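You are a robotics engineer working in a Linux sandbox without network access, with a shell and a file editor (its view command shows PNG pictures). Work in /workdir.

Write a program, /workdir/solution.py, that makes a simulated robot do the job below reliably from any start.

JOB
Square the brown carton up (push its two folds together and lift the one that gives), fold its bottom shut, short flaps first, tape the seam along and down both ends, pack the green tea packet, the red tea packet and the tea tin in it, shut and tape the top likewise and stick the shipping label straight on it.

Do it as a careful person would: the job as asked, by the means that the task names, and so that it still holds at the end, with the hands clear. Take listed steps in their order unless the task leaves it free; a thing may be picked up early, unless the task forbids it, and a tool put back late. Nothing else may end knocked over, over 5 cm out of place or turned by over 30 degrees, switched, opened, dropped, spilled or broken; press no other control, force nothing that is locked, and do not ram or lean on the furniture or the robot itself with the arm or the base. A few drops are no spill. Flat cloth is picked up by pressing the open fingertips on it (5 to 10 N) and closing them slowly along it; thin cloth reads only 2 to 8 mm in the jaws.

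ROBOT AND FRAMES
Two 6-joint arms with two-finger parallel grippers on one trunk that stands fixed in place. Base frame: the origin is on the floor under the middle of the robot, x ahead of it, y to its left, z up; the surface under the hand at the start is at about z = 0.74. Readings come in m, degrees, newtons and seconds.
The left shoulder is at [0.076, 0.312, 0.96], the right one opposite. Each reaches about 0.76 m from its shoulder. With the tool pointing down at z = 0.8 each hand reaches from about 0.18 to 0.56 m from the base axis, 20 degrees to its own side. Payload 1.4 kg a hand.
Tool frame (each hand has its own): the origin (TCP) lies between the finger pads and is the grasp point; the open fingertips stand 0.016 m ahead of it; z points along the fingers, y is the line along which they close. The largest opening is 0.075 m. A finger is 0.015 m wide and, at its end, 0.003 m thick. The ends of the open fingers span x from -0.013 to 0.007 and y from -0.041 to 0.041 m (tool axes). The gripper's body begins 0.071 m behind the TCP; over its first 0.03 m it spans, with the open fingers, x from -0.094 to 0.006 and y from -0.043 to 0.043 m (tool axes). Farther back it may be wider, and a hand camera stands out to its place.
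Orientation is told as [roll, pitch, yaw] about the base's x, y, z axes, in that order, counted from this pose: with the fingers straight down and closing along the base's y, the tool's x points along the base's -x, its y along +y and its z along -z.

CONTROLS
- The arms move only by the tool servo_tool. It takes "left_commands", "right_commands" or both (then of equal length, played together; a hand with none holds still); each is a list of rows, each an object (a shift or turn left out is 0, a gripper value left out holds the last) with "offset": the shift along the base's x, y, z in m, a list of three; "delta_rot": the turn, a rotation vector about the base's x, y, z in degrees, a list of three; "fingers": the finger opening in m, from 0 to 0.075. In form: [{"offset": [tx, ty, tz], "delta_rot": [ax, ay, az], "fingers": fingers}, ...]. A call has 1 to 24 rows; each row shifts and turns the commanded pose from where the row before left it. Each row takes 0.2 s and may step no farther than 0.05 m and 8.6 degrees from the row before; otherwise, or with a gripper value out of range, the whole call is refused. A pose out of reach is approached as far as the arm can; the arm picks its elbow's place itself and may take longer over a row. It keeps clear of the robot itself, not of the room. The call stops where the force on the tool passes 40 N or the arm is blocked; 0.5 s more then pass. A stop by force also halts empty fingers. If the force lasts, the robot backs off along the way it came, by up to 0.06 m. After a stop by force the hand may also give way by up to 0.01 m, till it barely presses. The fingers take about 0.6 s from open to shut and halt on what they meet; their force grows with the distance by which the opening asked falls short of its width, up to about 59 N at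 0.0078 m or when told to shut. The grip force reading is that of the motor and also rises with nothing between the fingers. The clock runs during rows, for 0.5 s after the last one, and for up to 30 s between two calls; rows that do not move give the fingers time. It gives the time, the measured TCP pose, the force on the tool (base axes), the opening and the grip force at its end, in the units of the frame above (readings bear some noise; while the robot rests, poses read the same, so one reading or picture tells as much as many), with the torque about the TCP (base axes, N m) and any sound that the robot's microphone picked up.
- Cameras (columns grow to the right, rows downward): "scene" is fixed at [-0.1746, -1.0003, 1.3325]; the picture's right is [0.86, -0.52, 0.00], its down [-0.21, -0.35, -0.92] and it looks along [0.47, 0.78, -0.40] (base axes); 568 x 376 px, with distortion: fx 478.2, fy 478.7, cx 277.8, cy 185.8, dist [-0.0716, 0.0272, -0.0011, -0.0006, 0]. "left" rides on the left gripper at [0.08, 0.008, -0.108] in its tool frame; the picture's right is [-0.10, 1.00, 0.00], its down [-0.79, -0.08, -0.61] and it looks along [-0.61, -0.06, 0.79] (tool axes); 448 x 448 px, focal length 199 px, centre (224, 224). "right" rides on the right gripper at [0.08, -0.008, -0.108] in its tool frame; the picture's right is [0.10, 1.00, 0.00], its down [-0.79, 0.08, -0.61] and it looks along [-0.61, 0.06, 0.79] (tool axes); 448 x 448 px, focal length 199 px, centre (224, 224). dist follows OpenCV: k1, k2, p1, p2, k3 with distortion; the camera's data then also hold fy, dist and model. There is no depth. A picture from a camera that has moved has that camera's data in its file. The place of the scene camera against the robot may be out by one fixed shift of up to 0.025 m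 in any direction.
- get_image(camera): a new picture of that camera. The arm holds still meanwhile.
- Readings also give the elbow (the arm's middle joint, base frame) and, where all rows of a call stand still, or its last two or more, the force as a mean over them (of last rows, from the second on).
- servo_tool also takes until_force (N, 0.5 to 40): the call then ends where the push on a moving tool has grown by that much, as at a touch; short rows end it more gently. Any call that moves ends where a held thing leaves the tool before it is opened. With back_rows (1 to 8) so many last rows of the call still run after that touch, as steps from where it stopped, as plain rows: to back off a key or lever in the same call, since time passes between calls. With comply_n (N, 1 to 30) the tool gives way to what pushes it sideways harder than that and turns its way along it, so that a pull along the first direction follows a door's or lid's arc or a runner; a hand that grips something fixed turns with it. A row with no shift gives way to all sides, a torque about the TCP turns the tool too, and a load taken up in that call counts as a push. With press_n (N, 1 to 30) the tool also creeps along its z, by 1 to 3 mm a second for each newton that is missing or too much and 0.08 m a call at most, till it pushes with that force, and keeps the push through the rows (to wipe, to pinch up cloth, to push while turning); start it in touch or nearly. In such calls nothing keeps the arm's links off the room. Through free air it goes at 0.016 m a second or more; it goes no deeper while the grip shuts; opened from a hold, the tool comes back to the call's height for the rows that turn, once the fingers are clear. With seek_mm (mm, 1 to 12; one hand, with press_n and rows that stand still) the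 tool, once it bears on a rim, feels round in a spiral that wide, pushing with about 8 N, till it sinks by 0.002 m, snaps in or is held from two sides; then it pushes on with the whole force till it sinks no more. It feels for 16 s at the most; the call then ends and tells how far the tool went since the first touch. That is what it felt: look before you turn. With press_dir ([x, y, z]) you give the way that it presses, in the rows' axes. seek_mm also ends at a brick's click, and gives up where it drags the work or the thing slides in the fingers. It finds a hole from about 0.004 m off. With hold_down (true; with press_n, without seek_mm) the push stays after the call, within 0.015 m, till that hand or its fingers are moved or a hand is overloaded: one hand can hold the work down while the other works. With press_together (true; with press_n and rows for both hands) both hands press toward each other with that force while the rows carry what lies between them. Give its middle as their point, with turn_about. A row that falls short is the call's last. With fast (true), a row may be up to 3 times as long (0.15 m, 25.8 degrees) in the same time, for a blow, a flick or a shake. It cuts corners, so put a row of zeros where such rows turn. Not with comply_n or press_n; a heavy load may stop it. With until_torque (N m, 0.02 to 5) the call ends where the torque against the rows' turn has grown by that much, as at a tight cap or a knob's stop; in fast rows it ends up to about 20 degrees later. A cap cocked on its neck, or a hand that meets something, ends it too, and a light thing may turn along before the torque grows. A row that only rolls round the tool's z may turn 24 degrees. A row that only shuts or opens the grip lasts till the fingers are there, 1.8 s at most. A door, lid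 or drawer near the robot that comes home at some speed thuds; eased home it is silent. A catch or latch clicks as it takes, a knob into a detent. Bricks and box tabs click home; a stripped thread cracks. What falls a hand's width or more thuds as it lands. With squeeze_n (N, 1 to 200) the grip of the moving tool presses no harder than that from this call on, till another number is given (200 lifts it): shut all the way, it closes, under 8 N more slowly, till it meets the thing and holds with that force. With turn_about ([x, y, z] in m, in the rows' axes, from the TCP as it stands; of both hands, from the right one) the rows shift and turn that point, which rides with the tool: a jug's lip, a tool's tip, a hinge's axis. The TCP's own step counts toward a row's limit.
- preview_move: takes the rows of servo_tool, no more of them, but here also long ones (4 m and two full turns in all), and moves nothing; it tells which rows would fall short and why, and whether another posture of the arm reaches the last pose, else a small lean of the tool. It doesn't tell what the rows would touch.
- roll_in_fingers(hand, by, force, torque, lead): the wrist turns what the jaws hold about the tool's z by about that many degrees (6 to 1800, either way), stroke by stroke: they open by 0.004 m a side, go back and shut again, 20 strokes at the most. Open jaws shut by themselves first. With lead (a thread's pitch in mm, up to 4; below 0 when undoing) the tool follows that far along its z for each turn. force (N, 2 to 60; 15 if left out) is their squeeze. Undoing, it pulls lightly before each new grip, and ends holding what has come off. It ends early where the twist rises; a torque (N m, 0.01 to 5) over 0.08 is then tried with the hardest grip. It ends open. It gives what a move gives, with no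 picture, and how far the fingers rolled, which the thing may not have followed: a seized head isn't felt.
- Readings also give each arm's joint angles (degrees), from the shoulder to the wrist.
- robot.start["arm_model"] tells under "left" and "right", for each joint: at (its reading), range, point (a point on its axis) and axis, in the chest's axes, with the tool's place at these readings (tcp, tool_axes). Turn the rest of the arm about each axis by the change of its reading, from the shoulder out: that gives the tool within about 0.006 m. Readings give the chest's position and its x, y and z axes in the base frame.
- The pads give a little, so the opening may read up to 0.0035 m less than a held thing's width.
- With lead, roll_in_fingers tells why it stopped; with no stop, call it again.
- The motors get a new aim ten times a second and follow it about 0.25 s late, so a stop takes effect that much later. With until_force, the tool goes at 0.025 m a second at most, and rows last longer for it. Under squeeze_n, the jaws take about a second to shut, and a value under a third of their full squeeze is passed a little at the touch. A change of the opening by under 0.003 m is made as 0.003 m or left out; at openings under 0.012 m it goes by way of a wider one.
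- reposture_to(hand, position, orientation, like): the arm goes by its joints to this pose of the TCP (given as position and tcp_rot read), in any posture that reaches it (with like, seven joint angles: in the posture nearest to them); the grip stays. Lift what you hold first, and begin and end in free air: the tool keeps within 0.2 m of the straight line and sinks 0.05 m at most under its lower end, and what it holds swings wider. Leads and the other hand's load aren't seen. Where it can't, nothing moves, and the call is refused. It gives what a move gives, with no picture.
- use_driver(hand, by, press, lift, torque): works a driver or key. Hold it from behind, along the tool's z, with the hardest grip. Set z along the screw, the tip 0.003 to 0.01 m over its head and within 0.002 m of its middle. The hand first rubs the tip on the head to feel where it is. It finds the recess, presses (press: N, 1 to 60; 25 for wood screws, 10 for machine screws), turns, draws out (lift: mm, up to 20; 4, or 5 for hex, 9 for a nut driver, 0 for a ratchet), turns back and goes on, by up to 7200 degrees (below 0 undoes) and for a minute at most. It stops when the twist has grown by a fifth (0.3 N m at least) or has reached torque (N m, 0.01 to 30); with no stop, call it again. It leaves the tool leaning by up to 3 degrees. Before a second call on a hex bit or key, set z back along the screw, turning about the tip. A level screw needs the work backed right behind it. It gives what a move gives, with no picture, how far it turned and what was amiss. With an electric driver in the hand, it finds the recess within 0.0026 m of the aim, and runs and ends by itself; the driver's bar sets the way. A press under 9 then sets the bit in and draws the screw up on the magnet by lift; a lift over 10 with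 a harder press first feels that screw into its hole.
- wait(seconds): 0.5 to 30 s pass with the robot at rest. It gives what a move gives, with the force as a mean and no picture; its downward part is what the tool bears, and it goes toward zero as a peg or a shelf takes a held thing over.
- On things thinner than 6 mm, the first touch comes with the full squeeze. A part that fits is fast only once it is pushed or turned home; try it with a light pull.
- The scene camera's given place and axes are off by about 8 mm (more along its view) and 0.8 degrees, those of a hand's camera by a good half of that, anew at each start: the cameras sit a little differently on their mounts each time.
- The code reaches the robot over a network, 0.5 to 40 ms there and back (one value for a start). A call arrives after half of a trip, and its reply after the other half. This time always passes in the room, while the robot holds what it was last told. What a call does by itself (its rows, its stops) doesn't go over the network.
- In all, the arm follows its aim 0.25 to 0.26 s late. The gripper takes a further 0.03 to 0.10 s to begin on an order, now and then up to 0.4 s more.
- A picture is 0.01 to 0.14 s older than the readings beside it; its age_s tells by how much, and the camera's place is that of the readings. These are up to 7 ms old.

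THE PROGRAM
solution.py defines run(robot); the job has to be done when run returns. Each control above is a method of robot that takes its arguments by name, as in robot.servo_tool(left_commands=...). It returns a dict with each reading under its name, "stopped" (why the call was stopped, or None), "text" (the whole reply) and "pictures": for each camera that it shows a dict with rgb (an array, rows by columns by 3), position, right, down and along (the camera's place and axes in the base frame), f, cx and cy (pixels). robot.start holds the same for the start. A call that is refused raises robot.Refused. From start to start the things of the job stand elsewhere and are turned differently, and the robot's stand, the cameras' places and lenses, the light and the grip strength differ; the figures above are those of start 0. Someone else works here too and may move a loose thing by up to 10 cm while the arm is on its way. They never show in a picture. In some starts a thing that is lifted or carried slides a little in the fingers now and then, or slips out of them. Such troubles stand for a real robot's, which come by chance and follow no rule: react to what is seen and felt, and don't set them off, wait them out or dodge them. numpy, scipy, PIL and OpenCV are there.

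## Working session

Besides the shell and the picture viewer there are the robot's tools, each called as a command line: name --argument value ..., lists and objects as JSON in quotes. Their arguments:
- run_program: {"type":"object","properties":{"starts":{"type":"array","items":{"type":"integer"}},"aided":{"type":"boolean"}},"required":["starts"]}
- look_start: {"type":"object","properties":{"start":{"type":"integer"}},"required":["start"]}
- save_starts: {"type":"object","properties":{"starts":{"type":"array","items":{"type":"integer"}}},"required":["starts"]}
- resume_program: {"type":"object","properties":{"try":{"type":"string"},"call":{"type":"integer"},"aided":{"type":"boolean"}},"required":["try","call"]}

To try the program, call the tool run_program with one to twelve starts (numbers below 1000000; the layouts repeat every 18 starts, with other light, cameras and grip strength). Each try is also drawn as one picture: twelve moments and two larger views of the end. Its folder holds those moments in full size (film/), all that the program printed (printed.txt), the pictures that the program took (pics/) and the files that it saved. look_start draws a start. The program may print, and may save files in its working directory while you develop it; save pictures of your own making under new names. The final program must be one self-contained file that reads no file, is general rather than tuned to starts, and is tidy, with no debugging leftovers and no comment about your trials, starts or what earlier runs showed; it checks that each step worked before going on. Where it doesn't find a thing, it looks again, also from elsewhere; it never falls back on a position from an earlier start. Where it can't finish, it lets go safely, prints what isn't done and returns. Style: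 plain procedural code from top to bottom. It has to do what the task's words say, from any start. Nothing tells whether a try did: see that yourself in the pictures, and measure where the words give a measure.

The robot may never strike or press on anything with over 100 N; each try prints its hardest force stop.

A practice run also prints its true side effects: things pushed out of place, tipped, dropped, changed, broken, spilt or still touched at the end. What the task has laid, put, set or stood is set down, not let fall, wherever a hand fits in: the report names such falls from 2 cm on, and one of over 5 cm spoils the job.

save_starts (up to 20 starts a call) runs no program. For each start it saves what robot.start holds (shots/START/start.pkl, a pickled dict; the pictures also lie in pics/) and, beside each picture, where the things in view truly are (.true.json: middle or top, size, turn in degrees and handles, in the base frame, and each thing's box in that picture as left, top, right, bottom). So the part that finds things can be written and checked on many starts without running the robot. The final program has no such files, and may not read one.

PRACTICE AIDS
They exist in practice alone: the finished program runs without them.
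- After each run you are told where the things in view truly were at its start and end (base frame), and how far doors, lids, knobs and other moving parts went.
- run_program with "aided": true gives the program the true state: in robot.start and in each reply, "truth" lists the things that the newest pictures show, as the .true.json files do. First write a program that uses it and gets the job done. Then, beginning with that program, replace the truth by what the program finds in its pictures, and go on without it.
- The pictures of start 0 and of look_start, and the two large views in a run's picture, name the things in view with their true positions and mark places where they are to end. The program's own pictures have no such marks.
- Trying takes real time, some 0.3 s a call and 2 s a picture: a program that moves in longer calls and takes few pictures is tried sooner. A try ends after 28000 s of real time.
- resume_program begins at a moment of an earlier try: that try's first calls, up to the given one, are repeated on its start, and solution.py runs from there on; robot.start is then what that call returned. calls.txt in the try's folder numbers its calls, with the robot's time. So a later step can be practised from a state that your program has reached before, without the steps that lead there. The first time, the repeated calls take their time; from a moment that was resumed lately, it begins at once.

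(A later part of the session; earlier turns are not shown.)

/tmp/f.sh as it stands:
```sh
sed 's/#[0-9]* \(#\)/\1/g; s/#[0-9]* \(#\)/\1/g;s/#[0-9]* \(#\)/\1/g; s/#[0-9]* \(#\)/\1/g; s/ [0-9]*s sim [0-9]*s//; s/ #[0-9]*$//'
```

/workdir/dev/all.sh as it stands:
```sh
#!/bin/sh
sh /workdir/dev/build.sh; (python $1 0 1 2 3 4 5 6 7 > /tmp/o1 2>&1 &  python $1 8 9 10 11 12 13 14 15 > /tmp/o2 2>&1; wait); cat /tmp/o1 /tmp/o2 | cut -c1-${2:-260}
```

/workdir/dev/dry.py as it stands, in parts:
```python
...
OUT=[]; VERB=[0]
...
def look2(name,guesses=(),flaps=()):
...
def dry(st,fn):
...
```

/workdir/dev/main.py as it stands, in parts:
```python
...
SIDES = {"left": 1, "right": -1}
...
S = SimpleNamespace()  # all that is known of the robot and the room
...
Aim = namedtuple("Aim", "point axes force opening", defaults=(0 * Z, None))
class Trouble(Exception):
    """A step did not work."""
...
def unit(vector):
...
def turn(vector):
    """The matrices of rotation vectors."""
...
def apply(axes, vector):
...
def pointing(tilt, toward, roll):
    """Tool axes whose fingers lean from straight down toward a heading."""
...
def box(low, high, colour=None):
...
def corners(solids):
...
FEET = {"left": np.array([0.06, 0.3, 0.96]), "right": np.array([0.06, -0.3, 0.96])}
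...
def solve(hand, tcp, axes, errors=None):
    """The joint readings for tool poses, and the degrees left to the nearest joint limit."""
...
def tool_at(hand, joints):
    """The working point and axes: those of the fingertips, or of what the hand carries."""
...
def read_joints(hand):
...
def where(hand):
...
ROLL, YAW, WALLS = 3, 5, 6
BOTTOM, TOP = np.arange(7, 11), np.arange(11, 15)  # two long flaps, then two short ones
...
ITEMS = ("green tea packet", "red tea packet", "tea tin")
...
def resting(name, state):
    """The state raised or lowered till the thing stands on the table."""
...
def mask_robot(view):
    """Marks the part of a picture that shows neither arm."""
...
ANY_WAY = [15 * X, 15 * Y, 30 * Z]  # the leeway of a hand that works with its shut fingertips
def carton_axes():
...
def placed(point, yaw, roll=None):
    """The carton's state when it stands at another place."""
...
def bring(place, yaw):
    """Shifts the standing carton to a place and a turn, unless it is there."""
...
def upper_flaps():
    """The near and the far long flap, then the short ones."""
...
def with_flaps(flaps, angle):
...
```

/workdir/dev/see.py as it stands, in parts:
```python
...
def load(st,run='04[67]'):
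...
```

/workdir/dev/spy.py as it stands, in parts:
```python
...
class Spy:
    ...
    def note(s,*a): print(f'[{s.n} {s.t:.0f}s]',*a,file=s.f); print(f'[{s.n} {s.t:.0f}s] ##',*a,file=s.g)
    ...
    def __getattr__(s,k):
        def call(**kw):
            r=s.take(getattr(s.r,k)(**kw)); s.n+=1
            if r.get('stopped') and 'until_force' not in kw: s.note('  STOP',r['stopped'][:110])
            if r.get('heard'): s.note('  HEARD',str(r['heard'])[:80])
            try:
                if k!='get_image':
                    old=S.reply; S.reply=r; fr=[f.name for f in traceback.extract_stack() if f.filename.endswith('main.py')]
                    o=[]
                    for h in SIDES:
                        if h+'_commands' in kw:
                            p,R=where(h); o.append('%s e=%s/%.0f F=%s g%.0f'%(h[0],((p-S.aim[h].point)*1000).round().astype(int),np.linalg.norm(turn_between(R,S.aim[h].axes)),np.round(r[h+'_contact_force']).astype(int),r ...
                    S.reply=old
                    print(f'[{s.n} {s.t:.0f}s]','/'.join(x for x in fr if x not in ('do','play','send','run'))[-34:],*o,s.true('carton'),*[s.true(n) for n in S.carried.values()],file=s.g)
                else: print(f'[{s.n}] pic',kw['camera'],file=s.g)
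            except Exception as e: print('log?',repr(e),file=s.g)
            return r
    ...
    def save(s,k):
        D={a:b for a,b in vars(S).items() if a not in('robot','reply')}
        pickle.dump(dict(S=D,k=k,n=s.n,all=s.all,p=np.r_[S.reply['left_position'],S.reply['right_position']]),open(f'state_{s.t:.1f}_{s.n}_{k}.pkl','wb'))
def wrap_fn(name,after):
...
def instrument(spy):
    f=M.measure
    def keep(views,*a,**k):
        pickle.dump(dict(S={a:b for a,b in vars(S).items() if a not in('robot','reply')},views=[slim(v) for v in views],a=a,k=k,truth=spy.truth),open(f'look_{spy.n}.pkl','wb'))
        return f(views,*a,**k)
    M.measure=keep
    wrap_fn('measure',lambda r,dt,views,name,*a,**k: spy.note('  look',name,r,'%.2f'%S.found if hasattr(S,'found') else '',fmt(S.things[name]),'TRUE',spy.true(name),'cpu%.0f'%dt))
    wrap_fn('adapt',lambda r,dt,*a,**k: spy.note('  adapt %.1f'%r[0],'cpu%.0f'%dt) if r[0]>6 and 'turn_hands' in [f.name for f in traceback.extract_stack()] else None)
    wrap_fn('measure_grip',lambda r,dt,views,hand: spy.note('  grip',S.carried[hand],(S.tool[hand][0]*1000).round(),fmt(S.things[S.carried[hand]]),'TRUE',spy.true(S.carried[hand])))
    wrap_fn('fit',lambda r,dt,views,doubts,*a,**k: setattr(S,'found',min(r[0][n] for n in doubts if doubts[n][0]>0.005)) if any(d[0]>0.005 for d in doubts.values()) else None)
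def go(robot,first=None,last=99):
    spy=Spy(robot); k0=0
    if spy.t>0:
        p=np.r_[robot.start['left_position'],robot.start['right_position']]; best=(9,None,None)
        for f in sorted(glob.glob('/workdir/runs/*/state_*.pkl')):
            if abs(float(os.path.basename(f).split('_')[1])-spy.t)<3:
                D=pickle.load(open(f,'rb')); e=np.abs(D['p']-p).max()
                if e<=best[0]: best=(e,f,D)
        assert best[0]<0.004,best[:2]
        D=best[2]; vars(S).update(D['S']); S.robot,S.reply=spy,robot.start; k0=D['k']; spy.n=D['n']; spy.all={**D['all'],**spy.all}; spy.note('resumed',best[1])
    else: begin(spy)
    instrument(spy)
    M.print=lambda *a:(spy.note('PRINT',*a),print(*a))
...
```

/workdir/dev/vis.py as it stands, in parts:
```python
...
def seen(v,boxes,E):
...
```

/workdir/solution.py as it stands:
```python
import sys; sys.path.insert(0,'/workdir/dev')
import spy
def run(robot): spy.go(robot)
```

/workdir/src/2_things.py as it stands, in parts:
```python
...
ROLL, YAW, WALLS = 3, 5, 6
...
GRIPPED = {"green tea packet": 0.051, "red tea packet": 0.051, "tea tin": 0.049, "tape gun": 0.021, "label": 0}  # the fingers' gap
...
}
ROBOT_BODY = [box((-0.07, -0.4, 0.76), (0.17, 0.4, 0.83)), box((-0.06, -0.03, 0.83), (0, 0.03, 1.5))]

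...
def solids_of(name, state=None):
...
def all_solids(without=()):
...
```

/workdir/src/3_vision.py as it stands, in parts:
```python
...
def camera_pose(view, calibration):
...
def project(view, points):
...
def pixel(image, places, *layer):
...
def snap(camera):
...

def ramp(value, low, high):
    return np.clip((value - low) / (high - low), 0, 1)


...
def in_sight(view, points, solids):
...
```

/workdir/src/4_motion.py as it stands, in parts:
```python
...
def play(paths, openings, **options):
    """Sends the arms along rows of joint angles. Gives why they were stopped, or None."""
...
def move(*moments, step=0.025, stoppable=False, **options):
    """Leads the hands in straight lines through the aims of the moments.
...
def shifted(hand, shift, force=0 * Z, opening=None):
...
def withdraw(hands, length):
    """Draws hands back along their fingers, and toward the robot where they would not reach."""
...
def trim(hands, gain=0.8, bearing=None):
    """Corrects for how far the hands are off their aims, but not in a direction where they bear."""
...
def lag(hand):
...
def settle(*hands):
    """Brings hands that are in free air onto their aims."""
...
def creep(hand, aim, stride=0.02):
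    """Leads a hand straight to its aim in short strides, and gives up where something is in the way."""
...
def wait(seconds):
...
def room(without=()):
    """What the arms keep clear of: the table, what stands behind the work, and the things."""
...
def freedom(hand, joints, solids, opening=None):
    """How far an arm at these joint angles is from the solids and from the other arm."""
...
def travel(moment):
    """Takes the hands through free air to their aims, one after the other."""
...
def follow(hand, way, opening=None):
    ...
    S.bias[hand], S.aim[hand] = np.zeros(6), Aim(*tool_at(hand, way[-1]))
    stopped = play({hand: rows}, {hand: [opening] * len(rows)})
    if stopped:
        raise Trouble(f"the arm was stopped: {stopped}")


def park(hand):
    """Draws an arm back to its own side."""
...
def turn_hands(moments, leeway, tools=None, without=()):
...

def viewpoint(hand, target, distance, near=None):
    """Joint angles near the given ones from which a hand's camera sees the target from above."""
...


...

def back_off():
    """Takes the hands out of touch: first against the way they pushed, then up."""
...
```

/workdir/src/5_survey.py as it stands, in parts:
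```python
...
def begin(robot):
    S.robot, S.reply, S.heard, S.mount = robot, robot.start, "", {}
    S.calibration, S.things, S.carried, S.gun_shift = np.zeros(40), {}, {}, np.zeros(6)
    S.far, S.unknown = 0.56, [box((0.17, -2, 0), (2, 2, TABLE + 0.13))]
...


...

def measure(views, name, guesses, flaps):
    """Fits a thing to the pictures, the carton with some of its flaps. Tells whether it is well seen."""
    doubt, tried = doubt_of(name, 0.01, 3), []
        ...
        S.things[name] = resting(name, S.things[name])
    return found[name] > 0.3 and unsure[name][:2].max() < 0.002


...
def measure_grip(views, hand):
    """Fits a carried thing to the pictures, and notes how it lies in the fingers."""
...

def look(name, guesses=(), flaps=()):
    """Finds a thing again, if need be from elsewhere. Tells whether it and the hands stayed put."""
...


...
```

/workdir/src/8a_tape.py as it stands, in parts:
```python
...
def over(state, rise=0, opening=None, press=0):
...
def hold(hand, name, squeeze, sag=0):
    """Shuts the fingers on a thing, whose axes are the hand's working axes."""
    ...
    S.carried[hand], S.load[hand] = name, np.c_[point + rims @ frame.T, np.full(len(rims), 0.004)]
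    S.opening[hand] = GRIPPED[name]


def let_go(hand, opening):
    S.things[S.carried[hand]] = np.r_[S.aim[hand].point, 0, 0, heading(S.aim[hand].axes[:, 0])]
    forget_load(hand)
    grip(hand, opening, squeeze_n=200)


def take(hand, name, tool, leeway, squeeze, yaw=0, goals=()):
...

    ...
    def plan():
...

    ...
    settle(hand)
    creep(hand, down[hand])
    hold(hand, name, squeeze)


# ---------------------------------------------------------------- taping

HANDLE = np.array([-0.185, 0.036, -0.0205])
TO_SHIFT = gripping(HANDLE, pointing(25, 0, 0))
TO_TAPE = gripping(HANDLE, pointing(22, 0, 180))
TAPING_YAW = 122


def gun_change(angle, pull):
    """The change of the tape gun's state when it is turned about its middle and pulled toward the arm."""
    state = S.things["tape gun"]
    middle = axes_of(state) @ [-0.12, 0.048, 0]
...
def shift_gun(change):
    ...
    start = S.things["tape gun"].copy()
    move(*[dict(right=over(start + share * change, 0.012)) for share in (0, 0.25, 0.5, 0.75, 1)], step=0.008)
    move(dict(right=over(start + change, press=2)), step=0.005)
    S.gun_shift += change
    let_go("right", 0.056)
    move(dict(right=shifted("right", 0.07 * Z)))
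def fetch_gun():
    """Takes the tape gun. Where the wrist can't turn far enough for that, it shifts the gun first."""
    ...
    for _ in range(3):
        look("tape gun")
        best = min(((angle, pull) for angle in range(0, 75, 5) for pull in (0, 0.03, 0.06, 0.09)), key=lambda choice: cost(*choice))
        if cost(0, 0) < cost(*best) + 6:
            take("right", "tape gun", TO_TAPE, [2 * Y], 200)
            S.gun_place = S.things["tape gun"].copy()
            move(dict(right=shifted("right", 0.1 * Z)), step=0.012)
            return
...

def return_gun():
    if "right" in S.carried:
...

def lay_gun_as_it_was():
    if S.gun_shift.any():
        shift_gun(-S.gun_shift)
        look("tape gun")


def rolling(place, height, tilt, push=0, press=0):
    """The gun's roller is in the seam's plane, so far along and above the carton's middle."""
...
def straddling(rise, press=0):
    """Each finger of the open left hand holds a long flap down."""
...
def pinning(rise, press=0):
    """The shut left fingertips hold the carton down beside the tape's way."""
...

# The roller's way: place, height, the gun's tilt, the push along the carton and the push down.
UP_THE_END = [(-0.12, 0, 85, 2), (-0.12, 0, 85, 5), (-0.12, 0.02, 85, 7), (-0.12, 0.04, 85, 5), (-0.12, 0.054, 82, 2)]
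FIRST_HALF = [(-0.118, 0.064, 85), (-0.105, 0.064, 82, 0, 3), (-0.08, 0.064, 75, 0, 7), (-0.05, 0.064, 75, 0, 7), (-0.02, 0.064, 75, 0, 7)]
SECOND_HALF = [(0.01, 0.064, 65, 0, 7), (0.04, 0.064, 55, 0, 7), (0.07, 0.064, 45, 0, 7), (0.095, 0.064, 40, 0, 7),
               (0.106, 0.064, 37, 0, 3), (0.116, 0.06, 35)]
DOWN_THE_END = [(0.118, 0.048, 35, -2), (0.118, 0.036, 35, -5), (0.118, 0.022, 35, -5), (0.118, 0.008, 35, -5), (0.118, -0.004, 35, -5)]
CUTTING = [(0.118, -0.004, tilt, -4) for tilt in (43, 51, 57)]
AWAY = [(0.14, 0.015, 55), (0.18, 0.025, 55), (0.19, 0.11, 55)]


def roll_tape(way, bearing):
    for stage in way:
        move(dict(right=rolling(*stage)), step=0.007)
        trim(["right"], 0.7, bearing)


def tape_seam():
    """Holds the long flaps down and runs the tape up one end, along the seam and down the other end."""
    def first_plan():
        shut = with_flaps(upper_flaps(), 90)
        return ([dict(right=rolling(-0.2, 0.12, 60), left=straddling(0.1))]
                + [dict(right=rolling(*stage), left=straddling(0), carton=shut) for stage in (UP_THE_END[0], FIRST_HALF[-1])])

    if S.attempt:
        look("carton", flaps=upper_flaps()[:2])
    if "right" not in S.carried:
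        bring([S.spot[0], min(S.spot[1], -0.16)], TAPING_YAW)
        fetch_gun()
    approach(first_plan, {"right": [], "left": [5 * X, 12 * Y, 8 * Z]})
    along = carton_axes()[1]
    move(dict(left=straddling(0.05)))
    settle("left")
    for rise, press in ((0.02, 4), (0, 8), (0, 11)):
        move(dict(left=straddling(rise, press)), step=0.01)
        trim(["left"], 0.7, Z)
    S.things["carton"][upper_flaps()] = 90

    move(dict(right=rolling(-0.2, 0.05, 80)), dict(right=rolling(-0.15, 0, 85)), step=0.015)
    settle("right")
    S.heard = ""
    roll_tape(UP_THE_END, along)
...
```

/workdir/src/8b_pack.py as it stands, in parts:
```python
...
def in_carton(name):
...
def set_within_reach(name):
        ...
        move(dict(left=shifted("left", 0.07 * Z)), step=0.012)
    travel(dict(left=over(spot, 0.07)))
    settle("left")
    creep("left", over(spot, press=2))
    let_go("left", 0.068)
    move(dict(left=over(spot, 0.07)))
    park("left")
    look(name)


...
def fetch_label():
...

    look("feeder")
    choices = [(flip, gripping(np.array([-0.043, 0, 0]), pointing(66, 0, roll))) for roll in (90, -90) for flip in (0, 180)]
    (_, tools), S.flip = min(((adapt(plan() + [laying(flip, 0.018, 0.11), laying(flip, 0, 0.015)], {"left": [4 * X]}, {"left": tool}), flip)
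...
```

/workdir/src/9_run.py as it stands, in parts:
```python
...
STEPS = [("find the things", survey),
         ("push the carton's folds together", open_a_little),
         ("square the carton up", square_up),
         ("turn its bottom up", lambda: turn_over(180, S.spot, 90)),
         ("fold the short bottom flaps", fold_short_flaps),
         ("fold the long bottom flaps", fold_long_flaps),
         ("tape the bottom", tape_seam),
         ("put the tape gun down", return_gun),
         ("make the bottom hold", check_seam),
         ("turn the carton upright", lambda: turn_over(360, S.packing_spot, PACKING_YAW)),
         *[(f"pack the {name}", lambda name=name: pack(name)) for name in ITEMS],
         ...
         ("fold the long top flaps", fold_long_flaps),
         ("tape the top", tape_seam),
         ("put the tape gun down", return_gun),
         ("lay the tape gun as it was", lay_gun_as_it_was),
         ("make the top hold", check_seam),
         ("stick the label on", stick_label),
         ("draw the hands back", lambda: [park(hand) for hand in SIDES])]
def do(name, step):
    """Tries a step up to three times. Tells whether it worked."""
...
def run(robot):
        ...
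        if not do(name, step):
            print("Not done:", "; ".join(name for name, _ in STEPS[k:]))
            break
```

View /workdir/pics/a.png

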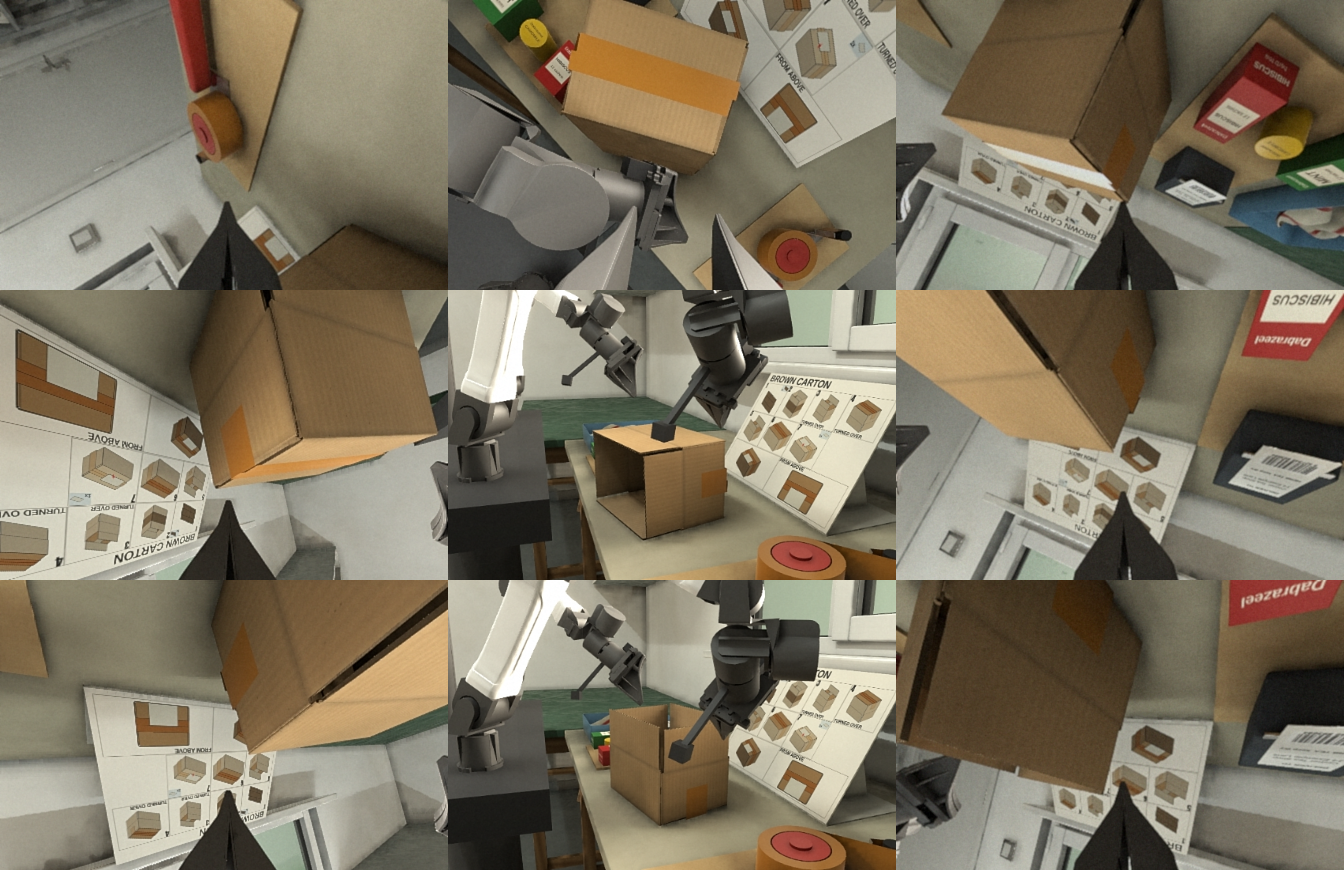

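```bash
cd /workdir && python3 - <<'E'
import re
def sub(f,a,b,c=1):
    s=open(f).read(); assert s.count(a)>=1,(f,a); open(f,'w').write(s.replace(a,b,c))
sub('src/2_things.py','(0.17, 0.4, 0.83)), box((-0.06, -0.03, 0.83)','(0.17, 0.4, 0.852)), box((-0.06, -0.03, 0.852)')
sub('src/4_motion.py','''    stopped = play({hand: rows}, {hand: [opening] * len(rows)})
    if stopped:
''','''    stopped = play({hand: rows}, {hand: [opening] * len(rows)})
    if not stopped and lag(hand) > 0.012 and S.carried.get(hand) != "tape gun":
        S.sent[hand] = S.joints[hand] = read_joints(hand)  # a row that fell short has shifted the commanded pose
        stopped = play({hand: np.linspace(S.joints[hand], way[-1], 4)[1:]}, {hand: [None] * 3})
    if stopped:
''')
s=open('src/4_motion.py').read()
a=s.index('def viewpoint'); b=s.index('def back_off')
s=s[:a]+'''def face(hand, target, distance, near=None, slant=Z):
    """Takes a hand's camera to where it sees the target from about a slant, with joint angles near the given ones."""
    random, near = np.random.default_rng(0), read_joints(hand) if near is None else near
    tilt, toward, roll, stretch = random.uniform([0, -180, -180, 0.75], [65, 180, 180, 1.25], (12000, 4)).T
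    sight = pointing(tilt, toward, roll)
    axes, aslant = sight @ turn(7 * Y), np.degrees(np.arccos(-sight[:, :, 2] @ unit(slant)))
    joints, spare = solve(hand, target - apply(axes, S.mount[hand][0] + (distance * stretch)[:, None] * unit(Z - 0.12 * X)), axes)
    cost = (((joints - near) / [30, 40, 40, 40, 40, 50]) ** 2).sum(1) + ((stretch - 1) / 0.15) ** 2 + 1000 * (spare < 5)
    cost += (aslant / (40 if slant is Z else 12)) ** 4
    best = np.argsort(cost)[:300]
    cost = cost[best] + 1000 * np.maximum(0.04 - freedom(hand, joints[best], room()), 0)
    travel({hand: Aim(*tool_at(hand, joints[best[cost.argmin()]]))})


def glance(hand, target, distance, near=None):
    face(hand, target, distance, near)
    wait(0.5)
    return snap(hand)


'''+s[b:]
open('src/4_motion.py','w').write(s)

sub('src/3_vision.py','''def ramp(value''','''def in_field(hand, points):
    """Whether a hand's camera points at one of these points."""
    eye, axes = camera_pose(SimpleNamespace(camera=hand, joints=read_joints(hand)), S.calibration)
    x, y, z = ((points - eye) @ axes).T
    return np.any((np.abs(x) < 1.2 * z) & (y > -1.2 * z) & (y < 0.4 * z))


def ramp(value''')
sub('src/5_survey.py','def measure(views, name, guesses, flaps):\n    """Fits a thing to the pictures, the carton with some of its flaps. Tells whether it is well seen."""',
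 'def measure(views, name, guesses, flaps):\n    """Fits a thing to the pictures, the carton with some of its flaps. Tells how unsure its place stays."""')
sub('src/5_survey.py','    return found[name] > 0.3 and unsure[name][:2].max() < 0.002\n','    return unsure[name][:2].max() if found[name] > 0.3 else np.inf\n')
s=open('src/5_survey.py').read()
a=s.index('def look(name'); 
s=s[:a]+'''def look(name, guesses=(), flaps=(), within=0.002):
    """Finds a thing again, if need be from elsewhere. Tells whether it and the hands stayed put."""
    before, points = S.things[name].copy(), corners(solids_of(name))
    wait(0.5)
    S.views = [snap(camera) for camera in ("scene", *SIDES) if camera == "scene" or camera in S.carried or in_field(camera, points)]
    if measure(S.views, name, guesses, flaps) < within:
        for hand in S.carried:
            if S.carried[hand] != "label":
                measure_grip(S.views, hand)
        return np.linalg.norm(S.things[name][:2] - before[:2]) < 0.015 and abs(S.things[name][YAW] - before[YAW]) < 8
    for hand in sorted(set(SIDES) - set(S.carried), key=lambda hand: np.linalg.norm(FEET[hand] - before[:3])):
        S.things[name] = before.copy()
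        S.views.append(glance(hand, points.mean(0), 0.35))
        if measure(S.views, name, guesses, flaps) < 1.5 * within:
            return False
    S.things[name] = before
    raise Trouble(f"the {name} was not found")


def approach(plan, leeway, name="carton", tools=None, within=0.002):
    """Takes the hands to the first moment of a plan, and plans anew by a last look from there."""
    for attempt in range(4):
        moments = plan()
        turn_hands(moments, leeway, tools, [name] if name in GRIPPED else [])
        travel(moments[0])
        if look(name, within=within * (1 + attempt)):
            return plan()
    raise Trouble(f"the {name} does not stay where it is")


'''
open('src/5_survey.py','w').write(s)
sub('src/5_survey.py','S.calibration, S.things, S.carried, S.gun_shift = np.zeros(40), {}, {}, np.zeros(6)','S.calibration, S.things, S.carried, S.taken_from, S.gun_shift = np.zeros(40), {}, {}, {}, np.zeros(6)')

f='src/8a_tape.py'
sub(f,'''    S.opening[hand] = GRIPPED[name]

''','''    S.opening[hand] = GRIPPED[name]
    S.taken_from.setdefault(name, S.things[name].copy())

''')
sub(f,'''def let_go(hand, opening):
    S.things[S.carried[hand]] =''','''def let_go(hand, opening):
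    del S.taken_from[S.carried[hand]]
    S.things[S.carried[hand]] =''')
sub(f,'''    creep(hand, down[hand])
    hold(hand, name, squeeze)
''','''    creep(hand, down[hand])
    hold(hand, name, squeeze)


def set_down(hand, state):
    """Sets what a hand carries down in this state, and lifts the open hand off it."""
    name = S.carried[hand]
    board = "gun board" if name == "tape gun" else "tea board"
    _, near, down = approach(lambda: [{hand: over(state, rise)} for rise in (0.09, 0.03, 0)], {hand: []}, board, within=0.01)
    move(near, step=0.012)
    settle(hand)
    creep(hand, down[hand]._replace(force=-2.5 * Z), 0.016)
    let_go(hand, min(GRIPPED[name] + 0.035, 0.068))
    move({hand: shifted(hand, 0.09 * Z)})
''')
sub(f,'''    move(*[dict(right=over(start + share * change, 0.012)) for share in (0, 0.25, 0.5, 0.75, 1)], step=0.008)
    move(dict(right=over(start + change, press=2)), step=0.005)
    S.gun_shift += change
''','''    move(*[dict(right=over(start + share * change, 0.012)) for share in (0, 0.25, 0.5, 0.75, 1)], step=0.008)
    move(dict(right=over(start + change, press=2)), step=0.005)
    S.gun_shift += start + change - S.taken_from["tape gun"]
''')
sub(f,'''        look("tape gun")
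        best =''','''        look("tape gun", within=0.008)
        best =''')
sub(f,'''            S.gun_place = S.things["tape gun"].copy()
''','')
s=open(f).read()
a=s.index('def return_gun'); b=s.index('def rolling')
s=s[:a]+'''def lay_gun_as_it_was():
    if S.gun_shift.any():
        shift_gun(-S.gun_shift)
        look("tape gun")


'''+s[b:]
a=s.index("# The roller's way")
s=s[:a]+'''# The roller's way: place, height, the gun's tilt, the push along the carton and the push down.
UP_THE_END = [(-0.12, 0, 85, 2), (-0.12, 0, 85, 5), (-0.12, 0.02, 85, 5.5), (-0.12, 0.04, 85, 4.5)]
FIRST_HALF = [(-0.12, 0.054, 82, 2), (-0.118, 0.064, 85), (-0.105, 0.064, 82, 0, 3)] + [(place, 0.064, 75, 0, 7) for place in (-0.08, -0.05, -0.02)]
SECOND_HALF = [(0.01, 0.064, 65, 0, 7), (0.04, 0.064, 55, 0, 7), (0.07, 0.064, 45, 0, 7), (0.095, 0.064, 40, 0, 7),
               (0.106, 0.064, 37, 0, 3), (0.117, 0.06, 35)]
OVER_THE_EDGE = (0.122, 0.045, 35)
DOWN_THE_END = [(0.118, 0.042, 35, -2.5), (0.118, 0.033, 35, -5), (0.118, 0.02, 35, -5), (0.118, 0.008, 35, -5), (0.118, -0.004, 35, -5)]
CUTTING = [(0.118, -0.004, tilt, -4) for tilt in (43, 51, 57)]
AWAY = [(0.14, 0.015, 55), (0.18, 0.025, 55), (0.19, 0.11, 55)]


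def roll_tape(way, bearing):
    for stage in way:
        move(dict(right=rolling(*stage)), step=0.007)
        trim(["right"], 0.7, bearing)


def note_end_wall():
    """Notes the carton where the roller feels its end, if it has slid."""
    along = carton_axes()[1]
    slid = (where("right")[0] - S.aim["right"].point) @ along
    S.things["carton"][:3] += along * (slid - np.clip(slid, -0.006, 0.006))


def roll_over_edge():
    """Leads the roller on till it sinks beyond the carton's far edge."""
    for _ in range(8):
        move(dict(right=rolling(*OVER_THE_EDGE)), step=0.007)
        if where("right")[0][2] < S.aim["right"].point[2] + 0.006:
            return
        S.things["carton"][:3] += 0.006 * carton_axes()[1]
    raise Trouble("the roller does not find the carton's far end")


def tape_seam():
    """Holds the long flaps down and runs the tape up one end, along the seam and down the other end."""
    def first_plan():
        shut = with_flaps(upper_flaps(), 90)
        return ([dict(right=rolling(-0.2, 0.12, 60), left=straddling(0.1))]
                + [dict(right=rolling(*stage), left=straddling(0), carton=shut) for stage in (UP_THE_END[0], FIRST_HALF[-1])])

    approach(first_plan, {"right": [], "left": [5 * X, 12 * Y, 8 * Z]})
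    along = carton_axes()[1]
    move(dict(left=straddling(0.05)))
    settle("left")
    for rise, press in ((0.02, 4), (0, 8), (0, 11 if S.things["carton"][ROLL] == 180 else 15)):
        move(dict(left=straddling(rise, press)), step=0.01)
        trim(["left"], 0.7, Z)
    S.things["carton"][upper_flaps()] = 90

    move(dict(right=rolling(-0.2, 0.05, 80)), dict(right=rolling(-0.15, 0, 85)), step=0.015)
    settle("right")
    S.heard = ""
    roll_tape(UP_THE_END, along)
    note_end_wall()
    roll_tape(FIRST_HALF[:1], along)
    roll_tape(FIRST_HALF[1:], Z)
    if "rip" not in S.heard:
        raise Trouble("the tape did not take")

    move(dict(left=straddling(0.02)), dict(left=shifted("left", 0.02 * along + 0.06 * Z, opening=0)), step=0.012)
    turn_hands([dict(left=pinning(0.05))] + [dict(left=pinning(0), right=rolling(*stage)) for stage in SECOND_HALF[::2] + CUTTING],
               {"left": ANY_WAY, "right": []})
    travel(dict(left=pinning(0.05)))
    move(dict(left=pinning(0.02)))
    settle("left")
    move(dict(left=pinning(0, 12)), step=0.01)
    roll_tape(SECOND_HALF, Z)
    roll_over_edge()
    roll_tape(DOWN_THE_END, along)
    S.heard = ""
    for stage in CUTTING:
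        if "snap" not in S.heard:
            roll_tape([stage], along)
    move(*[dict(right=rolling(*stage)) for stage in AWAY[:2]], step=0.008)
    if "snap" not in S.heard:
        raise Trouble("the tape was not cut")
    move(dict(left=pinning(0.03)), step=0.012)
    withdraw(["left"], 0.06)
    park("left")
    move(dict(right=rolling(*AWAY[-1])))


def taped_share(points, aside):
    """The share of the points in sight that are deeper in colour than the card beside them."""
    taped = np.zeros(0)
    for view in S.views:
        depth = cv2.cvtColor(cv2.blur(view.rgb.astype(np.float32), (3, 3)), cv2.COLOR_RGB2HSV)[..., 1]
        for shift in (aside, -aside):
            sight = in_sight(view, points, all_solids()) & in_sight(view, points + shift, all_solids())
            taped = np.r_[taped, (pixel(depth, project(view, points)) - pixel(depth, project(view, points + shift)) > 0.08)[sight]]
    return (taped.sum() + 2) / (len(taped) + 2)


def check_seam():
    """Looks whether the flaps stay shut and the tape lies on the seam and down both ends."""
    centre, along, across = carton_axes()
    for hand in ("right", "left"):
        face(hand, centre + SIDES[hand] * 0.07 * along + 0.04 * Z, 0.3, slant=SIDES[hand] * along + Z)
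    look("carton", flaps=upper_flaps()[:2])
    if S.things["carton"][upper_flaps()[:2]].min() < 75:
        raise Trouble("the tape does not hold the flaps")
    S.things["carton"][upper_flaps()] = 90
    centre, along, across = carton_axes()
    steps = np.linspace(-1, 1, 9)[:, None]
    stretches = [centre + 0.09 * steps * along + 0.055 * Z] + [centre + side * 0.11 * along + (0.03 + 0.01 * steps) * Z for side in (-1, 1)]
    if min(taped_share(points, 0.05 * across) for points in stretches) < 0.5:
        raise Trouble("a stretch of the seam or an end is bare")


def seal():
    if S.attempt:
        look("carton", flaps=upper_flaps()[:2])
    if not S.taped:
        if "right" not in S.carried:
            bring([S.spot[0], min(S.spot[1], -0.16)], TAPING_YAW)
            fetch_gun()
        tape_seam()
        S.taped = True
    if "tape gun" in S.taken_from:
        if "right" not in S.carried:
            fetch_gun()
        set_down("right", S.taken_from["tape gun"])
    S.taped = False
    check_seam()


'''
open(f,'w').write(s)
sub('src/5_survey.py','S.robot, S.reply, S.heard, S.mount = robot, robot.start, "", {}','S.robot, S.reply, S.heard, S.mount, S.taped = robot, robot.start, "", {}, False')
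f='src/8b_pack.py'
sub(f,'''    travel(dict(left=over(spot, 0.07)))
    settle("left")
    creep("left", over(spot, press=2))
    let_go("left", 0.068)
    move(dict(left=over(spot, 0.07)))
    park("left")
    look(name)
''','''    set_down("left", spot)
    park("left")
''')
sub(f,'''            look(name)
            if in_carton(name):''','''            look(name, within=0.008)
            if in_carton(name):''')
sub(f,'''    look("feeder")
''','''    look("feeder", within=0.008)
''')
f='src/9_run.py'
sub(f,'''         ("tape the bottom", tape_seam),
         ("put the tape gun down", return_gun),
         ("make the bottom hold", check_seam),
''','''         ("tape the bottom", seal),
''')
sub(f,'''         ("tape the top", tape_seam),
         ("put the tape gun down", return_gun),
         ("lay the tape gun as it was", lay_gun_as_it_was),
         ("make the top hold", check_seam),
''','''         ("tape the top", seal),
         ("lay the tape gun as it was", lay_gun_as_it_was),
''')
sub(f,'''            print("Not done:", "; ".join(name for name, _ in STEPS[k:]))
            break''','''            for hand, thing in list(S.carried.items()):
                do(f"put the {thing} back", lambda: hand in S.carried and set_down(hand, S.taken_from[thing]))
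            do(*STEPS[-1])
            print("Not done:", "; ".join(name for name, _ in STEPS[k:]))
            return''')
E
cat dev/dry.py dev/build.sh
```

```text
"""dry run: dry.py first last layouts..."""
import sys,time,copy,traceback; sys.path.insert(0,'/workdir/dev')
from fake import *
L=pickle.load(open('/workdir/dev/layouts_old.pkl','rb'))
OUT=[]; VERB=[0]
def setup(st):
    vars(S).clear(); r=Fake(st); begin(r); D=copy.deepcopy(L[st])
    for k in('things','calibration','information'): setattr(S,k,D[k])
    g=S.things['tape gun']; g[:3]+=axes_of(g)@[0.228,-0.036,0]; g[2]=GUN_HEIGHT; lay_out(); S.attempt=0
    for h in SIDES:
        q=np.array([SIDES[h]*15,-25,105,60,90,0.]); r.P[h]=list(arm(h,q,NOMINAL)[1:])
    S.reply=r.rep()
    for h in SIDES: resume_from_reading(h)
    return r
def who(): return '/'.join(f.name for f in traceback.extract_stack() if f.filename.endswith('main.py') and f.name not in('play','move','approach','follow','travel','do','turn_hands'))
def look2(name,guesses=(),flaps=()):
    if len(guesses)==1: S.things[name]=guesses[0].copy()
    return True
M.look=look2
_hold=M.hold
def hold2(hand,name,*a):
    S.robot.w[hand]=GRIPPED[name]; return _hold(hand,name,*a)
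M.hold=hold2
M.loaded=lambda h,j,f:j
_adapt=M.adapt
def adapt2(*a,**k):
    r=_adapt(*a,**k)
    if who().split('/')[-1]!='adapt' and (r[0]>3 or VERB[0]): OUT.append('%s:c%.0f'%(who().split('/')[-1],r[0]))
    return r
M.adapt=adapt2
_play=M.play
def play2(paths,openings,**o):
    for h,p in paths.items():
        p=np.array(p); b=arm_balls(h,p); sp=np.minimum(p-LOWEST,HIGHEST-p).min()
        n=len(hand_balls(0))
        gap=clearance(np.concatenate([b[:,TIP_BALLS:n],b[:,-11:]],1),room(['carton'])).min()
        ob=arm_balls(OTHER[h],np.array(paths.get(OTHER[h],[read_joints(OTHER[h])])))
        g2=ball_gap(b,ob).min()
        if (sp<1 or gap<0.001 or g2<0.001) and not (OUT and OUT[-1].startswith('%s:%s['%(who().split('/')[-1],h[0]))): OUT.append('%s:%s[sp%.0f room%.0f arm%.0f]'%(who().split('/')[-1],h[0],sp,gap*1000,g2*1000))
    return _play(paths,openings,**o)
M.play=play2
_sw=M.set_within_reach
def sw2(name):
    _sw(name); OUT.append('RELAY%s'%(S.things[name][[0,1,5]]*[1000,1000,1]).round())
M.set_within_reach=sw2
def dry(st,fn):
    r=setup(st); OUT.clear(); t=time.time()
    try: fn()
    except Trouble as e: OUT.append('TROUBLE %s @%s'%(e,'/'.join(f'{f.name}:{f.lineno}' for f in traceback.extract_tb(e.__traceback__)[1:])))
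    print(st,'spot',(S.spot[:2]*1000).round(),'%.0fs sim %.0fs'%(time.time()-t,r.t),' '.join(OUT),flush=True)
def explain(moments,tools):
    out=[]
    for k,m in enumerate(moments):
        cs=solids_of('carton',m.get('carton')); balls={}
        for h in SIDES:
            if h in m and h in tools:
                p,f=tools[h]; ax=m[h].axes@f.T; j,sp=solve(h,m[h].point-ax@p,ax)
                op=[mm[h].opening for mm in moments[:k+1] if h in mm and mm[h].opening is not None]
                b=balls[h]=arm_balls(h,j,op[-1] if op else None); n=len(hand_balls(0)); o=[]
                if sp<5: o.append('sp%.0f(j%d)'%(sp,np.argmin(np.minimum(j-LOWEST,HIGHEST-j))))
                names={**{n_:solids_of(n_) for n_ in S.things if n_!='carton' and n_ not in S.carried.values()},'carton':cs,'room':room(list(S.things))}
                for nm,so in names.items():
                    g=clearance(b[TIP_BALLS:n],so); g2=clearance(b[-11:],so).min()-0.01
                    if g.min()<0.004: o.append('%s%.0f(b%d)'%(nm[:6],g.min()*1000,g.argmin()+TIP_BALLS))
                    if g2<0.004: o.append('arm-%s%.0f'%(nm[:6],g2*1000))
                if len(balls)==2 and ball_gap(*balls.values())<0.003: o.append('hands%.0f'%(1000*ball_gap(*balls.values())))
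                if o: out.append('%d%s:%s'%(k,h[0],','.join(o)))
    return ' '.join(out)
def adapt3(moments,*a,**k):
    r=_adapt(moments,*a,**k)
    if (r[0]>3 or VERB[0]) and 'turn_hands' in [f.name for f in traceback.extract_stack()]: OUT.append('%s:c%.0f{%s}'%(who().split('/')[-1],r[0],explain(moments,r[1]) if r[0]>6 else ''))
    return r
M.adapt=adapt3
#!/bin/sh
cat /workdir/src/[0-9]*.py > /workdir/dev/main.py
```

```bash
cd /workdir && python3 - <<'E'
def sub(f,a,b,c=1):
    s=open(f).read(); assert s.count(a)>=1,(f,a); open(f,'w').write(s.replace(a,b,c))
sub('src/8a_tape.py','if S.gun_shift.any():','if np.abs(S.gun_shift).max() > 0.01:')
sub('dev/dry.py','def look2(name,guesses=(),flaps=()):\n','def look2(name,guesses=(),flaps=(),within=0):\n    S.views=[]\n')
sub('dev/spy.py',"S.robot,S.reply=spy,robot.start;","S.robot,S.reply=spy,robot.start; vars(S).setdefault('taken_from',{}); vars(S).setdefault('taped',False);")
s=open('dev/spy.py').read().replace("if a not in('robot','reply')","if a not in('robot','reply','views')")
s=s.replace("spy.note('  look',name,r,","spy.note('  look',name,'%.1f'%(r*1000),''.join(v.camera[0] for v in views),")
s=s.replace("            if r.get('heard'):","            if 'out of reach' in r.get('text',''): s.note('  SHORT',[l for l in r['text'].split('\\n') if 'out of reach' in l][0].replace('out of reach, approached as far as the arm can','')[:130])\n            if r.get('heard'):")
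s=s.replace("    wrap_fn('measure_grip'","    wrap_fn('taped_share',lambda r,dt,*a: spy.note('  taped %.2f'%r))\n    wrap_fn('measure_grip'")
open('dev/spy.py','w').write(s)
E
cat > /tmp/d2.py <<'E'
import sys; sys.path.insert(0,'/workdir/dev')
from dry import *
import os
A,B=map(int,os.environ.get('K','1,99').split(','))
def f():
    if A>2: S.things['carton'][WALLS]=90; S.things['carton']=placed(S.spot if A<8 else S.packing_spot,90 if A<8 else 100,90 if A==3 else 180 if A<8 else 360)
    if A>4: S.things['carton'][BOTTOM[2:]]=88
    if A>5: S.things['carton'][BOTTOM[:2]]=53 if A==6 else 90
    if A==7: S.things['carton'][YAW]=122
    if A>10:
        for n in ITEMS: S.things[n][:2]=S.spot[:2]
    if A>11: S.things['carton'][TOP[2:]]=88
    if A>12: S.things['carton'][TOP[:2]]=53 if A==13 else 90
    if A>13: S.things['carton'][YAW]=122
    S.things['carton']=resting('carton',S.things['carton'])
    for k,(n,s) in enumerate(STEPS):
        if A<=k<=B: OUT.append('#%d'%k); s()
for st in map(int,sys.argv[1:]): dry(st,f)
E
cp /tmp/d2.py /tmp/f.sh dev/; time K=6,16 sh dev/all.sh /tmp/d2.py 420 | sh /tmp/f.sh
python3 - <<'E'
import pickle,sys,cv2,numpy as np
sys.path.insert(0,'/workdir/dev')
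from main import *
for n,roll in ((414,180),(402,180),(244,180),(303,180)):
    D=pickle.load(open(f'/workdir/runs/058_start1/look_{n}.pkl','rb')); vars(S).update(D['S'])
    vs=[]
    for v in D['views']:
        shade=np.log(cv2.GaussianBlur(v.rgb.astype(np.float32),(0,0),0.7)+12); g=shade.mean(2,keepdims=True); v.shade=0.7*g+2*(shade-g); v.maps={}; mask_robot(v); vs.append(v)
    S.views=vs; print(measure(vs,'carton',(),())); S.things['carton'][upper_flaps()]=90
    centre, along, across = carton_axes()
    steps = np.linspace(-1, 1, 9)[:, None]
    stretches = [centre + 0.09 * steps * along + 0.055 * Z] + [centre + side * 0.11 * along + (0.03 + 0.01 * steps) * Z for side in (-1, 1)]
    print(n,[round(taped_share(p,0.05*across),2) for p in stretches])
    for v in vs:
        depth = cv2.cvtColor(cv2.blur(v.rgb.astype(np.float32), (3, 3)), cv2.COLOR_RGB2HSV)[..., 1]
        for p in stretches:
            s=in_sight(v,p,all_solids())
            if s.any(): print('  ',v.camera,pixel(depth,project(v,p))[s].round(2),pixel(depth,project(v,p+0.05*across))[s].round(2)[:3])
E
```

```text
0 spot [420. -96.] #8 RELAY[355. -11. -25.] #10 pack:c9{2r:carton-1(b7)}
1 spot [ 420. -197.] #10 pack:c9{2r:carton-1(b6)}
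2 spot [420. -93.] #6 roll_over_edge:r[sp23 room69 arm-1] #8 RELAY[331.  -8. -25.] #10 pack:c9{2r:carton-1(b7)} #13 tape_seam:r[sp30 room78 arm-1] tape_seam:l[sp17 room109 arm1]
3 spot [ 420. -186.] #10 pack:c9{2r:carton-1(b7)}
4 spot [ 480. -297.] #6 carry:c12{} take:c10{4r:tape g-6(b6)} grip:r[sp19 room-4 arm240] #10 pack:c9{2r:carton-1(b7)} #11 fold:c21{10l:carton-1(b7)} #13 carry:c9{} #14 take:c9{4r:tape g-5(b21)} grip:r[sp40 room-3 arm328]
5 spot [ 420. -103.] #8 RELAY[368. -18. -25.] #10 pack:c9{2r:carton-1(b6)}
6 spot [ 420. -246.] #10 pack:c9{2r:carton-1(b6)}
7 spot [ 370. -141.] #8 RELAY[327. -56. -25.] #9 RELAY[327. -56. -25.] #10 pack:c9{2r:carton-1(b7)} #13 carry:c3{}
8 spot [ 420. -103.] #6 roll_over_edge:r[sp26 room68 arm-1] #8 RELAY[372. -18. -25.] #10 pack:c9{2r:carton-1(b7)} #13 tape_seam:r[sp33 room78 arm-0]
9 spot [ 425. -229.] #8 take:c119{1l:feeder3(b21) 2l:feeder3(b21),tea bo-0(b21) 3l:carton-14(b6) 4l:tea bo2(b21),carton-14(b6),room-0(b21)} set_down:c166{0l:carton-14(b6) 1l:carton-14(b6) 2l:tea bo2(b21),carton-14(b6),room-0(b21)} RELAY[ 550. -129.  -25.] take:c49{2r:carton2(b17),arm-carton-13} #9 take:c116{2l:feeder3(b21) 3l:carton-13(b14) 4l:carton-16(b14),arm-carton-11} set_down:c134{0l:carton-6
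10 spot [ 412. -166.] #8 RELAY[326. -66. -25.] #9 take:c10{} #10 pack:c9{2r:carton-1(b6)}
11 spot [ 424. -148.] #6 roll_over_edge:r[sp27 room70 arm-0] #8 RELAY[399. -63. -25.] #10 pack:c9{2r:carton-1(b7)} #13 tape_seam:r[sp34 room79 arm-0]
12 spot [ 420. -195.] #8 take:c12{} #10 pack:c9{2r:carton-1(b6)}
13 spot [ 382. -191.] #8 take:c15{4l:carton-2(b10)} set_down:c20{1l:carton-2(b10) 2l:carton-2(b10)} RELAY[ 342. -106.  -25.] #9 RELAY[342. -91.   0.] #10 pack:c9{2r:carton-1(b7)} #13 carry:c3{}
14 spot [ 439. -161.] #6 roll_over_edge:r[sp31 room79 arm0] #8 RELAY[414. -61. -25.] #10 pack:c9{2r:carton-1(b6)} #13 tape_seam:r[sp37 room88 arm-1] tape_seam:l[sp14 room88 arm0]
15 spot [ 420. -143.] #8 RELAY[329. -58. -25.] #9 take:c7{} #10 pack:c9{2r:carton-1(b6)}
0.0005821703322317676
414 [np.float64(0.71), np.float64(1.0), np.float64(1.0)]
   scene [0.63 0.62 0.65 0.63 0.65 0.67 0.66 0.58] [0.33 0.38 0.4 ]
   scene [0.73 0.73 0.73 0.74 0.74 0.74] [0.51 0.51 0.51]
   left [0.13 0.11 0.1  0.08 0.07 0.05 0.05 0.04 0.04] [0.35 0.4  0.4 ]
   left [0.75 0.74 0.74 0.71 0.7  0.69 0.71 0.72 0.72] [0.42 0.44 0.4 ]
   right [0.62 0.63 0.64 0.62 0.6  0.58 0.56 0.52 0.44] [0.37 0.37 0.38]
   right [0.72 0.72 0.72 0.73 0.72 0.73 0.73 0.73 0.73] [0.49 0.5  0.49]
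0.0005758578493786894
402 [np.float64(0.94), np.float64(1.0), np.float64(1.0)]
   scene [0.59 0.63 0.62 0.64 0.63 0.66 0.31 0.16] [0.37 0.33 0.38]
   scene [0.73 0.73 0.74 0.74 0.74 0.73 0.73 0.73 0.74] [0.51 0.51 0.51]
   right [0.7  0.72 0.73 0.74 0.74 0.75 0.75 0.75 0.75] [0.44 0.45 0.44]
   right [0.46 0.48] [0.38 0.31]
0.0009380576559878976
244 [np.float64(0.16), np.float64(0.18), np.float64(1.0)]
   scene [0.46 0.45 0.82 0.87 0.55] [0.64 0.69 0.64]
   scene [0.53 0.53 0.52 0.52 0.52 0.52 0.52 0.52 0.52] [0.53 0.52 0.52]
   left [0.42 0.43 0.44 0.44 0.44 0.43 0.42 0.44 0.45] [0.43 0.44 0.43]
   right [0.49 0.54 0.55 0.44 0.44 0.44 0.44 0.43 0.43] [0.71 0.78 0.73]
0.0005082489462594782
303 [np.float64(0.22), np.float64(1.0), np.float64(0.18)]
   scene [0.45 0.46 0.46] [0.45 0.45 0.45]
   left [0.43 0.43 0.43] [0.43 0.43 0.43]
   left [0.51 0.5  0.53 0.52 0.49 0.51 0.52 0.48 0.51] [0.49 0.52 0.53]
real	2m42.724s
user	5m18.803s
sys	0m3.404s
```

```bash
cd /workdir && python3 - <<'E'
def sub(f,a,b,c=1):
    s=open(f).read(); assert s.count(a)>=1,(f,a); open(f,'w').write(s.replace(a,b,c))
sub('src/8a_tape.py','''            taped = np.r_[taped, (pixel(depth, project(view, points)) - pixel(depth, project(view, points + shift)) > 0.08)[sight]]''',
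'''            contrast = np.abs(pixel(depth, project(view, points)) - pixel(depth, project(view, points + shift)))
            taped = np.r_[taped, contrast[sight] > 0.08]''')
sub('src/8a_tape.py','that are deeper in colour than the card beside them','that differ in colour from the card beside them')
E
sh dev/build.sh; printf "import sys; sys.path.insert(0,'/workdir/dev')\nimport spy\ndef run(robot): spy.go(robot,first=13)\n" > solution.py
```

```text
(no output)
```

resume_program --try "058_start1" --call 757 --aided true

```text
start 1: the program ran to its end; ended at 1394 s after 195 calls; force stops 0; side effects: none; picture: runs/061_start1/film.png
truly, at the start (base frame, m): brown carton middle [0.429, -0.195, 0.742], turned -76.0 degrees; tea packet middle [0.346, 0.146, 0.768], turned -90.0 degrees; brown carton inside top [0.386, -0.206, 0.818], turned -76.0 degrees; tea packet middle [0.346, -0.016, 0.768], turned -90.0 degrees; tea tin middle [0.346, 0.065, 0.768], turned -90.0 degrees; shipping label middle [0.516, 0.065, 0.823], turned -90.0 degrees; parts board middle [0.446, 0.065, 0.744], turned -90.0 degrees; brown carton left bottom flap middle [0.339, -0.187, 0.748], turned to 0.0 degrees (shut 90.0, open 0.0); brown carton front bottom flap middle [0.343, -0.217, 0.742], turned to 0.1 degrees (shut 90.0, open 0.0); label feeder middle [0.542, 0.065, 0.785], turned -90.0 degrees; brown carton left wall middle [0.421, -0.166, 0.748], turned to 2.0 degrees (shut 90.0, open 0.0); tea towel middle [0.429, 0.296, 0.768], its own corners [[0.437, 0.395, 0.749], [0.537, 0.352, 0.745], [0.493, 0.296, 0.775], [0.313, 0.304, 0.745]], 17% lying open; washing tub middle [0.446, 0.315, 0.77], turned -90.0 degrees; brown carton back bottom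 flap middle [0.38, -0.362, 0.751], turned to 0.0 degrees (shut 90.0, open 0.0); brown carton left top flap middle [0.504, -0.145, 0.748], turned to 0.0 degrees (shut 90.0, open 0.0); brown carton front top flap middle [0.515, -0.173, 0.742], turned to 0.1 degrees (shut 90.0, open 0.0)
truly, at the end (base frame, m): brown carton middle [0.487, -0.151, 0.792], turned -56.0 degrees; tea packet middle [0.429, -0.131, 0.767], turned 40.0 degrees; shipping label middle [0.447, -0.18, 0.845], turned -145.0 degrees; brown carton back top flap middle [0.395, -0.221, 0.843], turned to 90.3 degrees (shut 90.0, open 0.0); brown carton right top flap middle [0.462, -0.254, 0.839], turned to 90.0 degrees (shut 90.0, open 0.0); brown carton back wall middle [0.363, -0.243, 0.792], turned to 92.5 degrees (shut 90.0, open 0.0); brown carton front top flap middle [0.455, -0.172, 0.843], turned to 90.3 degrees (shut 90.0, open 0.0); brown carton left top flap middle [0.388, -0.139, 0.839], turned to 90.0 degrees (shut 90.0, open 0.0); brown carton right wall middle [0.485, -0.285, 0.792], turned to 87.5 degrees (shut 90.0, open 0.0); tea towel middle [0.429, 0.296, 0.768], its own corners [[0.437, 0.395, 0.749], [0.537, 0.352, 0.745], [0.493, 0.296, 0.775], [0.313, 0.304, 0.745]], 17% lying open; washing tub middle [0.446, 0.315, 0.77], turned -90.0 degrees; brown carton back bottom flap middle [0.395, -0.221, 0.742], turned to 90.0 degrees (shut 90.0, open 0.0); brown carton left wall middle [0.365, -0.109, 0.792], turned to 87.5 degrees (shut 90.0, open 0.0); red tape gun middle [0.429, -0.594, 0.777], turned -9.0 degrees; parts board middle [0.438, -0.597, 0.744], turned -91.0 degrees
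truly, parts that move: brown carton left bottom flap turns from 90 (shut) to 0 (open) degrees: 0 at the start, 0 to 101.4 on the way, 89.7 at the end; brown carton front bottom flap turns from 90 (shut) to 0 (open) degrees: 0.1 at the start, -1 to 90.6 on the way, 90 at the end; brown carton left wall turns from 90 (shut) to 0 (open) degrees: 2 at the start, 2 to 88.1 on the way, 87.5 at the end; brown carton back bottom flap turns from 90 (shut) to 0 (open) degrees: 0 at the start, -2.5 to 90.3 on the way, 90 at the end; brown carton left top flap turns from 90 (shut) to 0 (open) degrees: 0 at the start, -1.7 to 131 on the way, 90 at the end; brown carton front top flap turns from 90 (shut) to 0 (open) degrees: 0.1 at the start, -7.2 to 90.3 on the way, 90.3 at the end; brown carton right bottom flap turns from 90 (shut) to 0 (open) degrees: 79.1 at the start, 79.1 to 102.3 on the way, 89.7 at the end; brown carton right wall turns from 90 (shut) to 0 (open) degrees: 87.5 at the start, 87.4 to 88.1 on the way, 87.5 at the end
```

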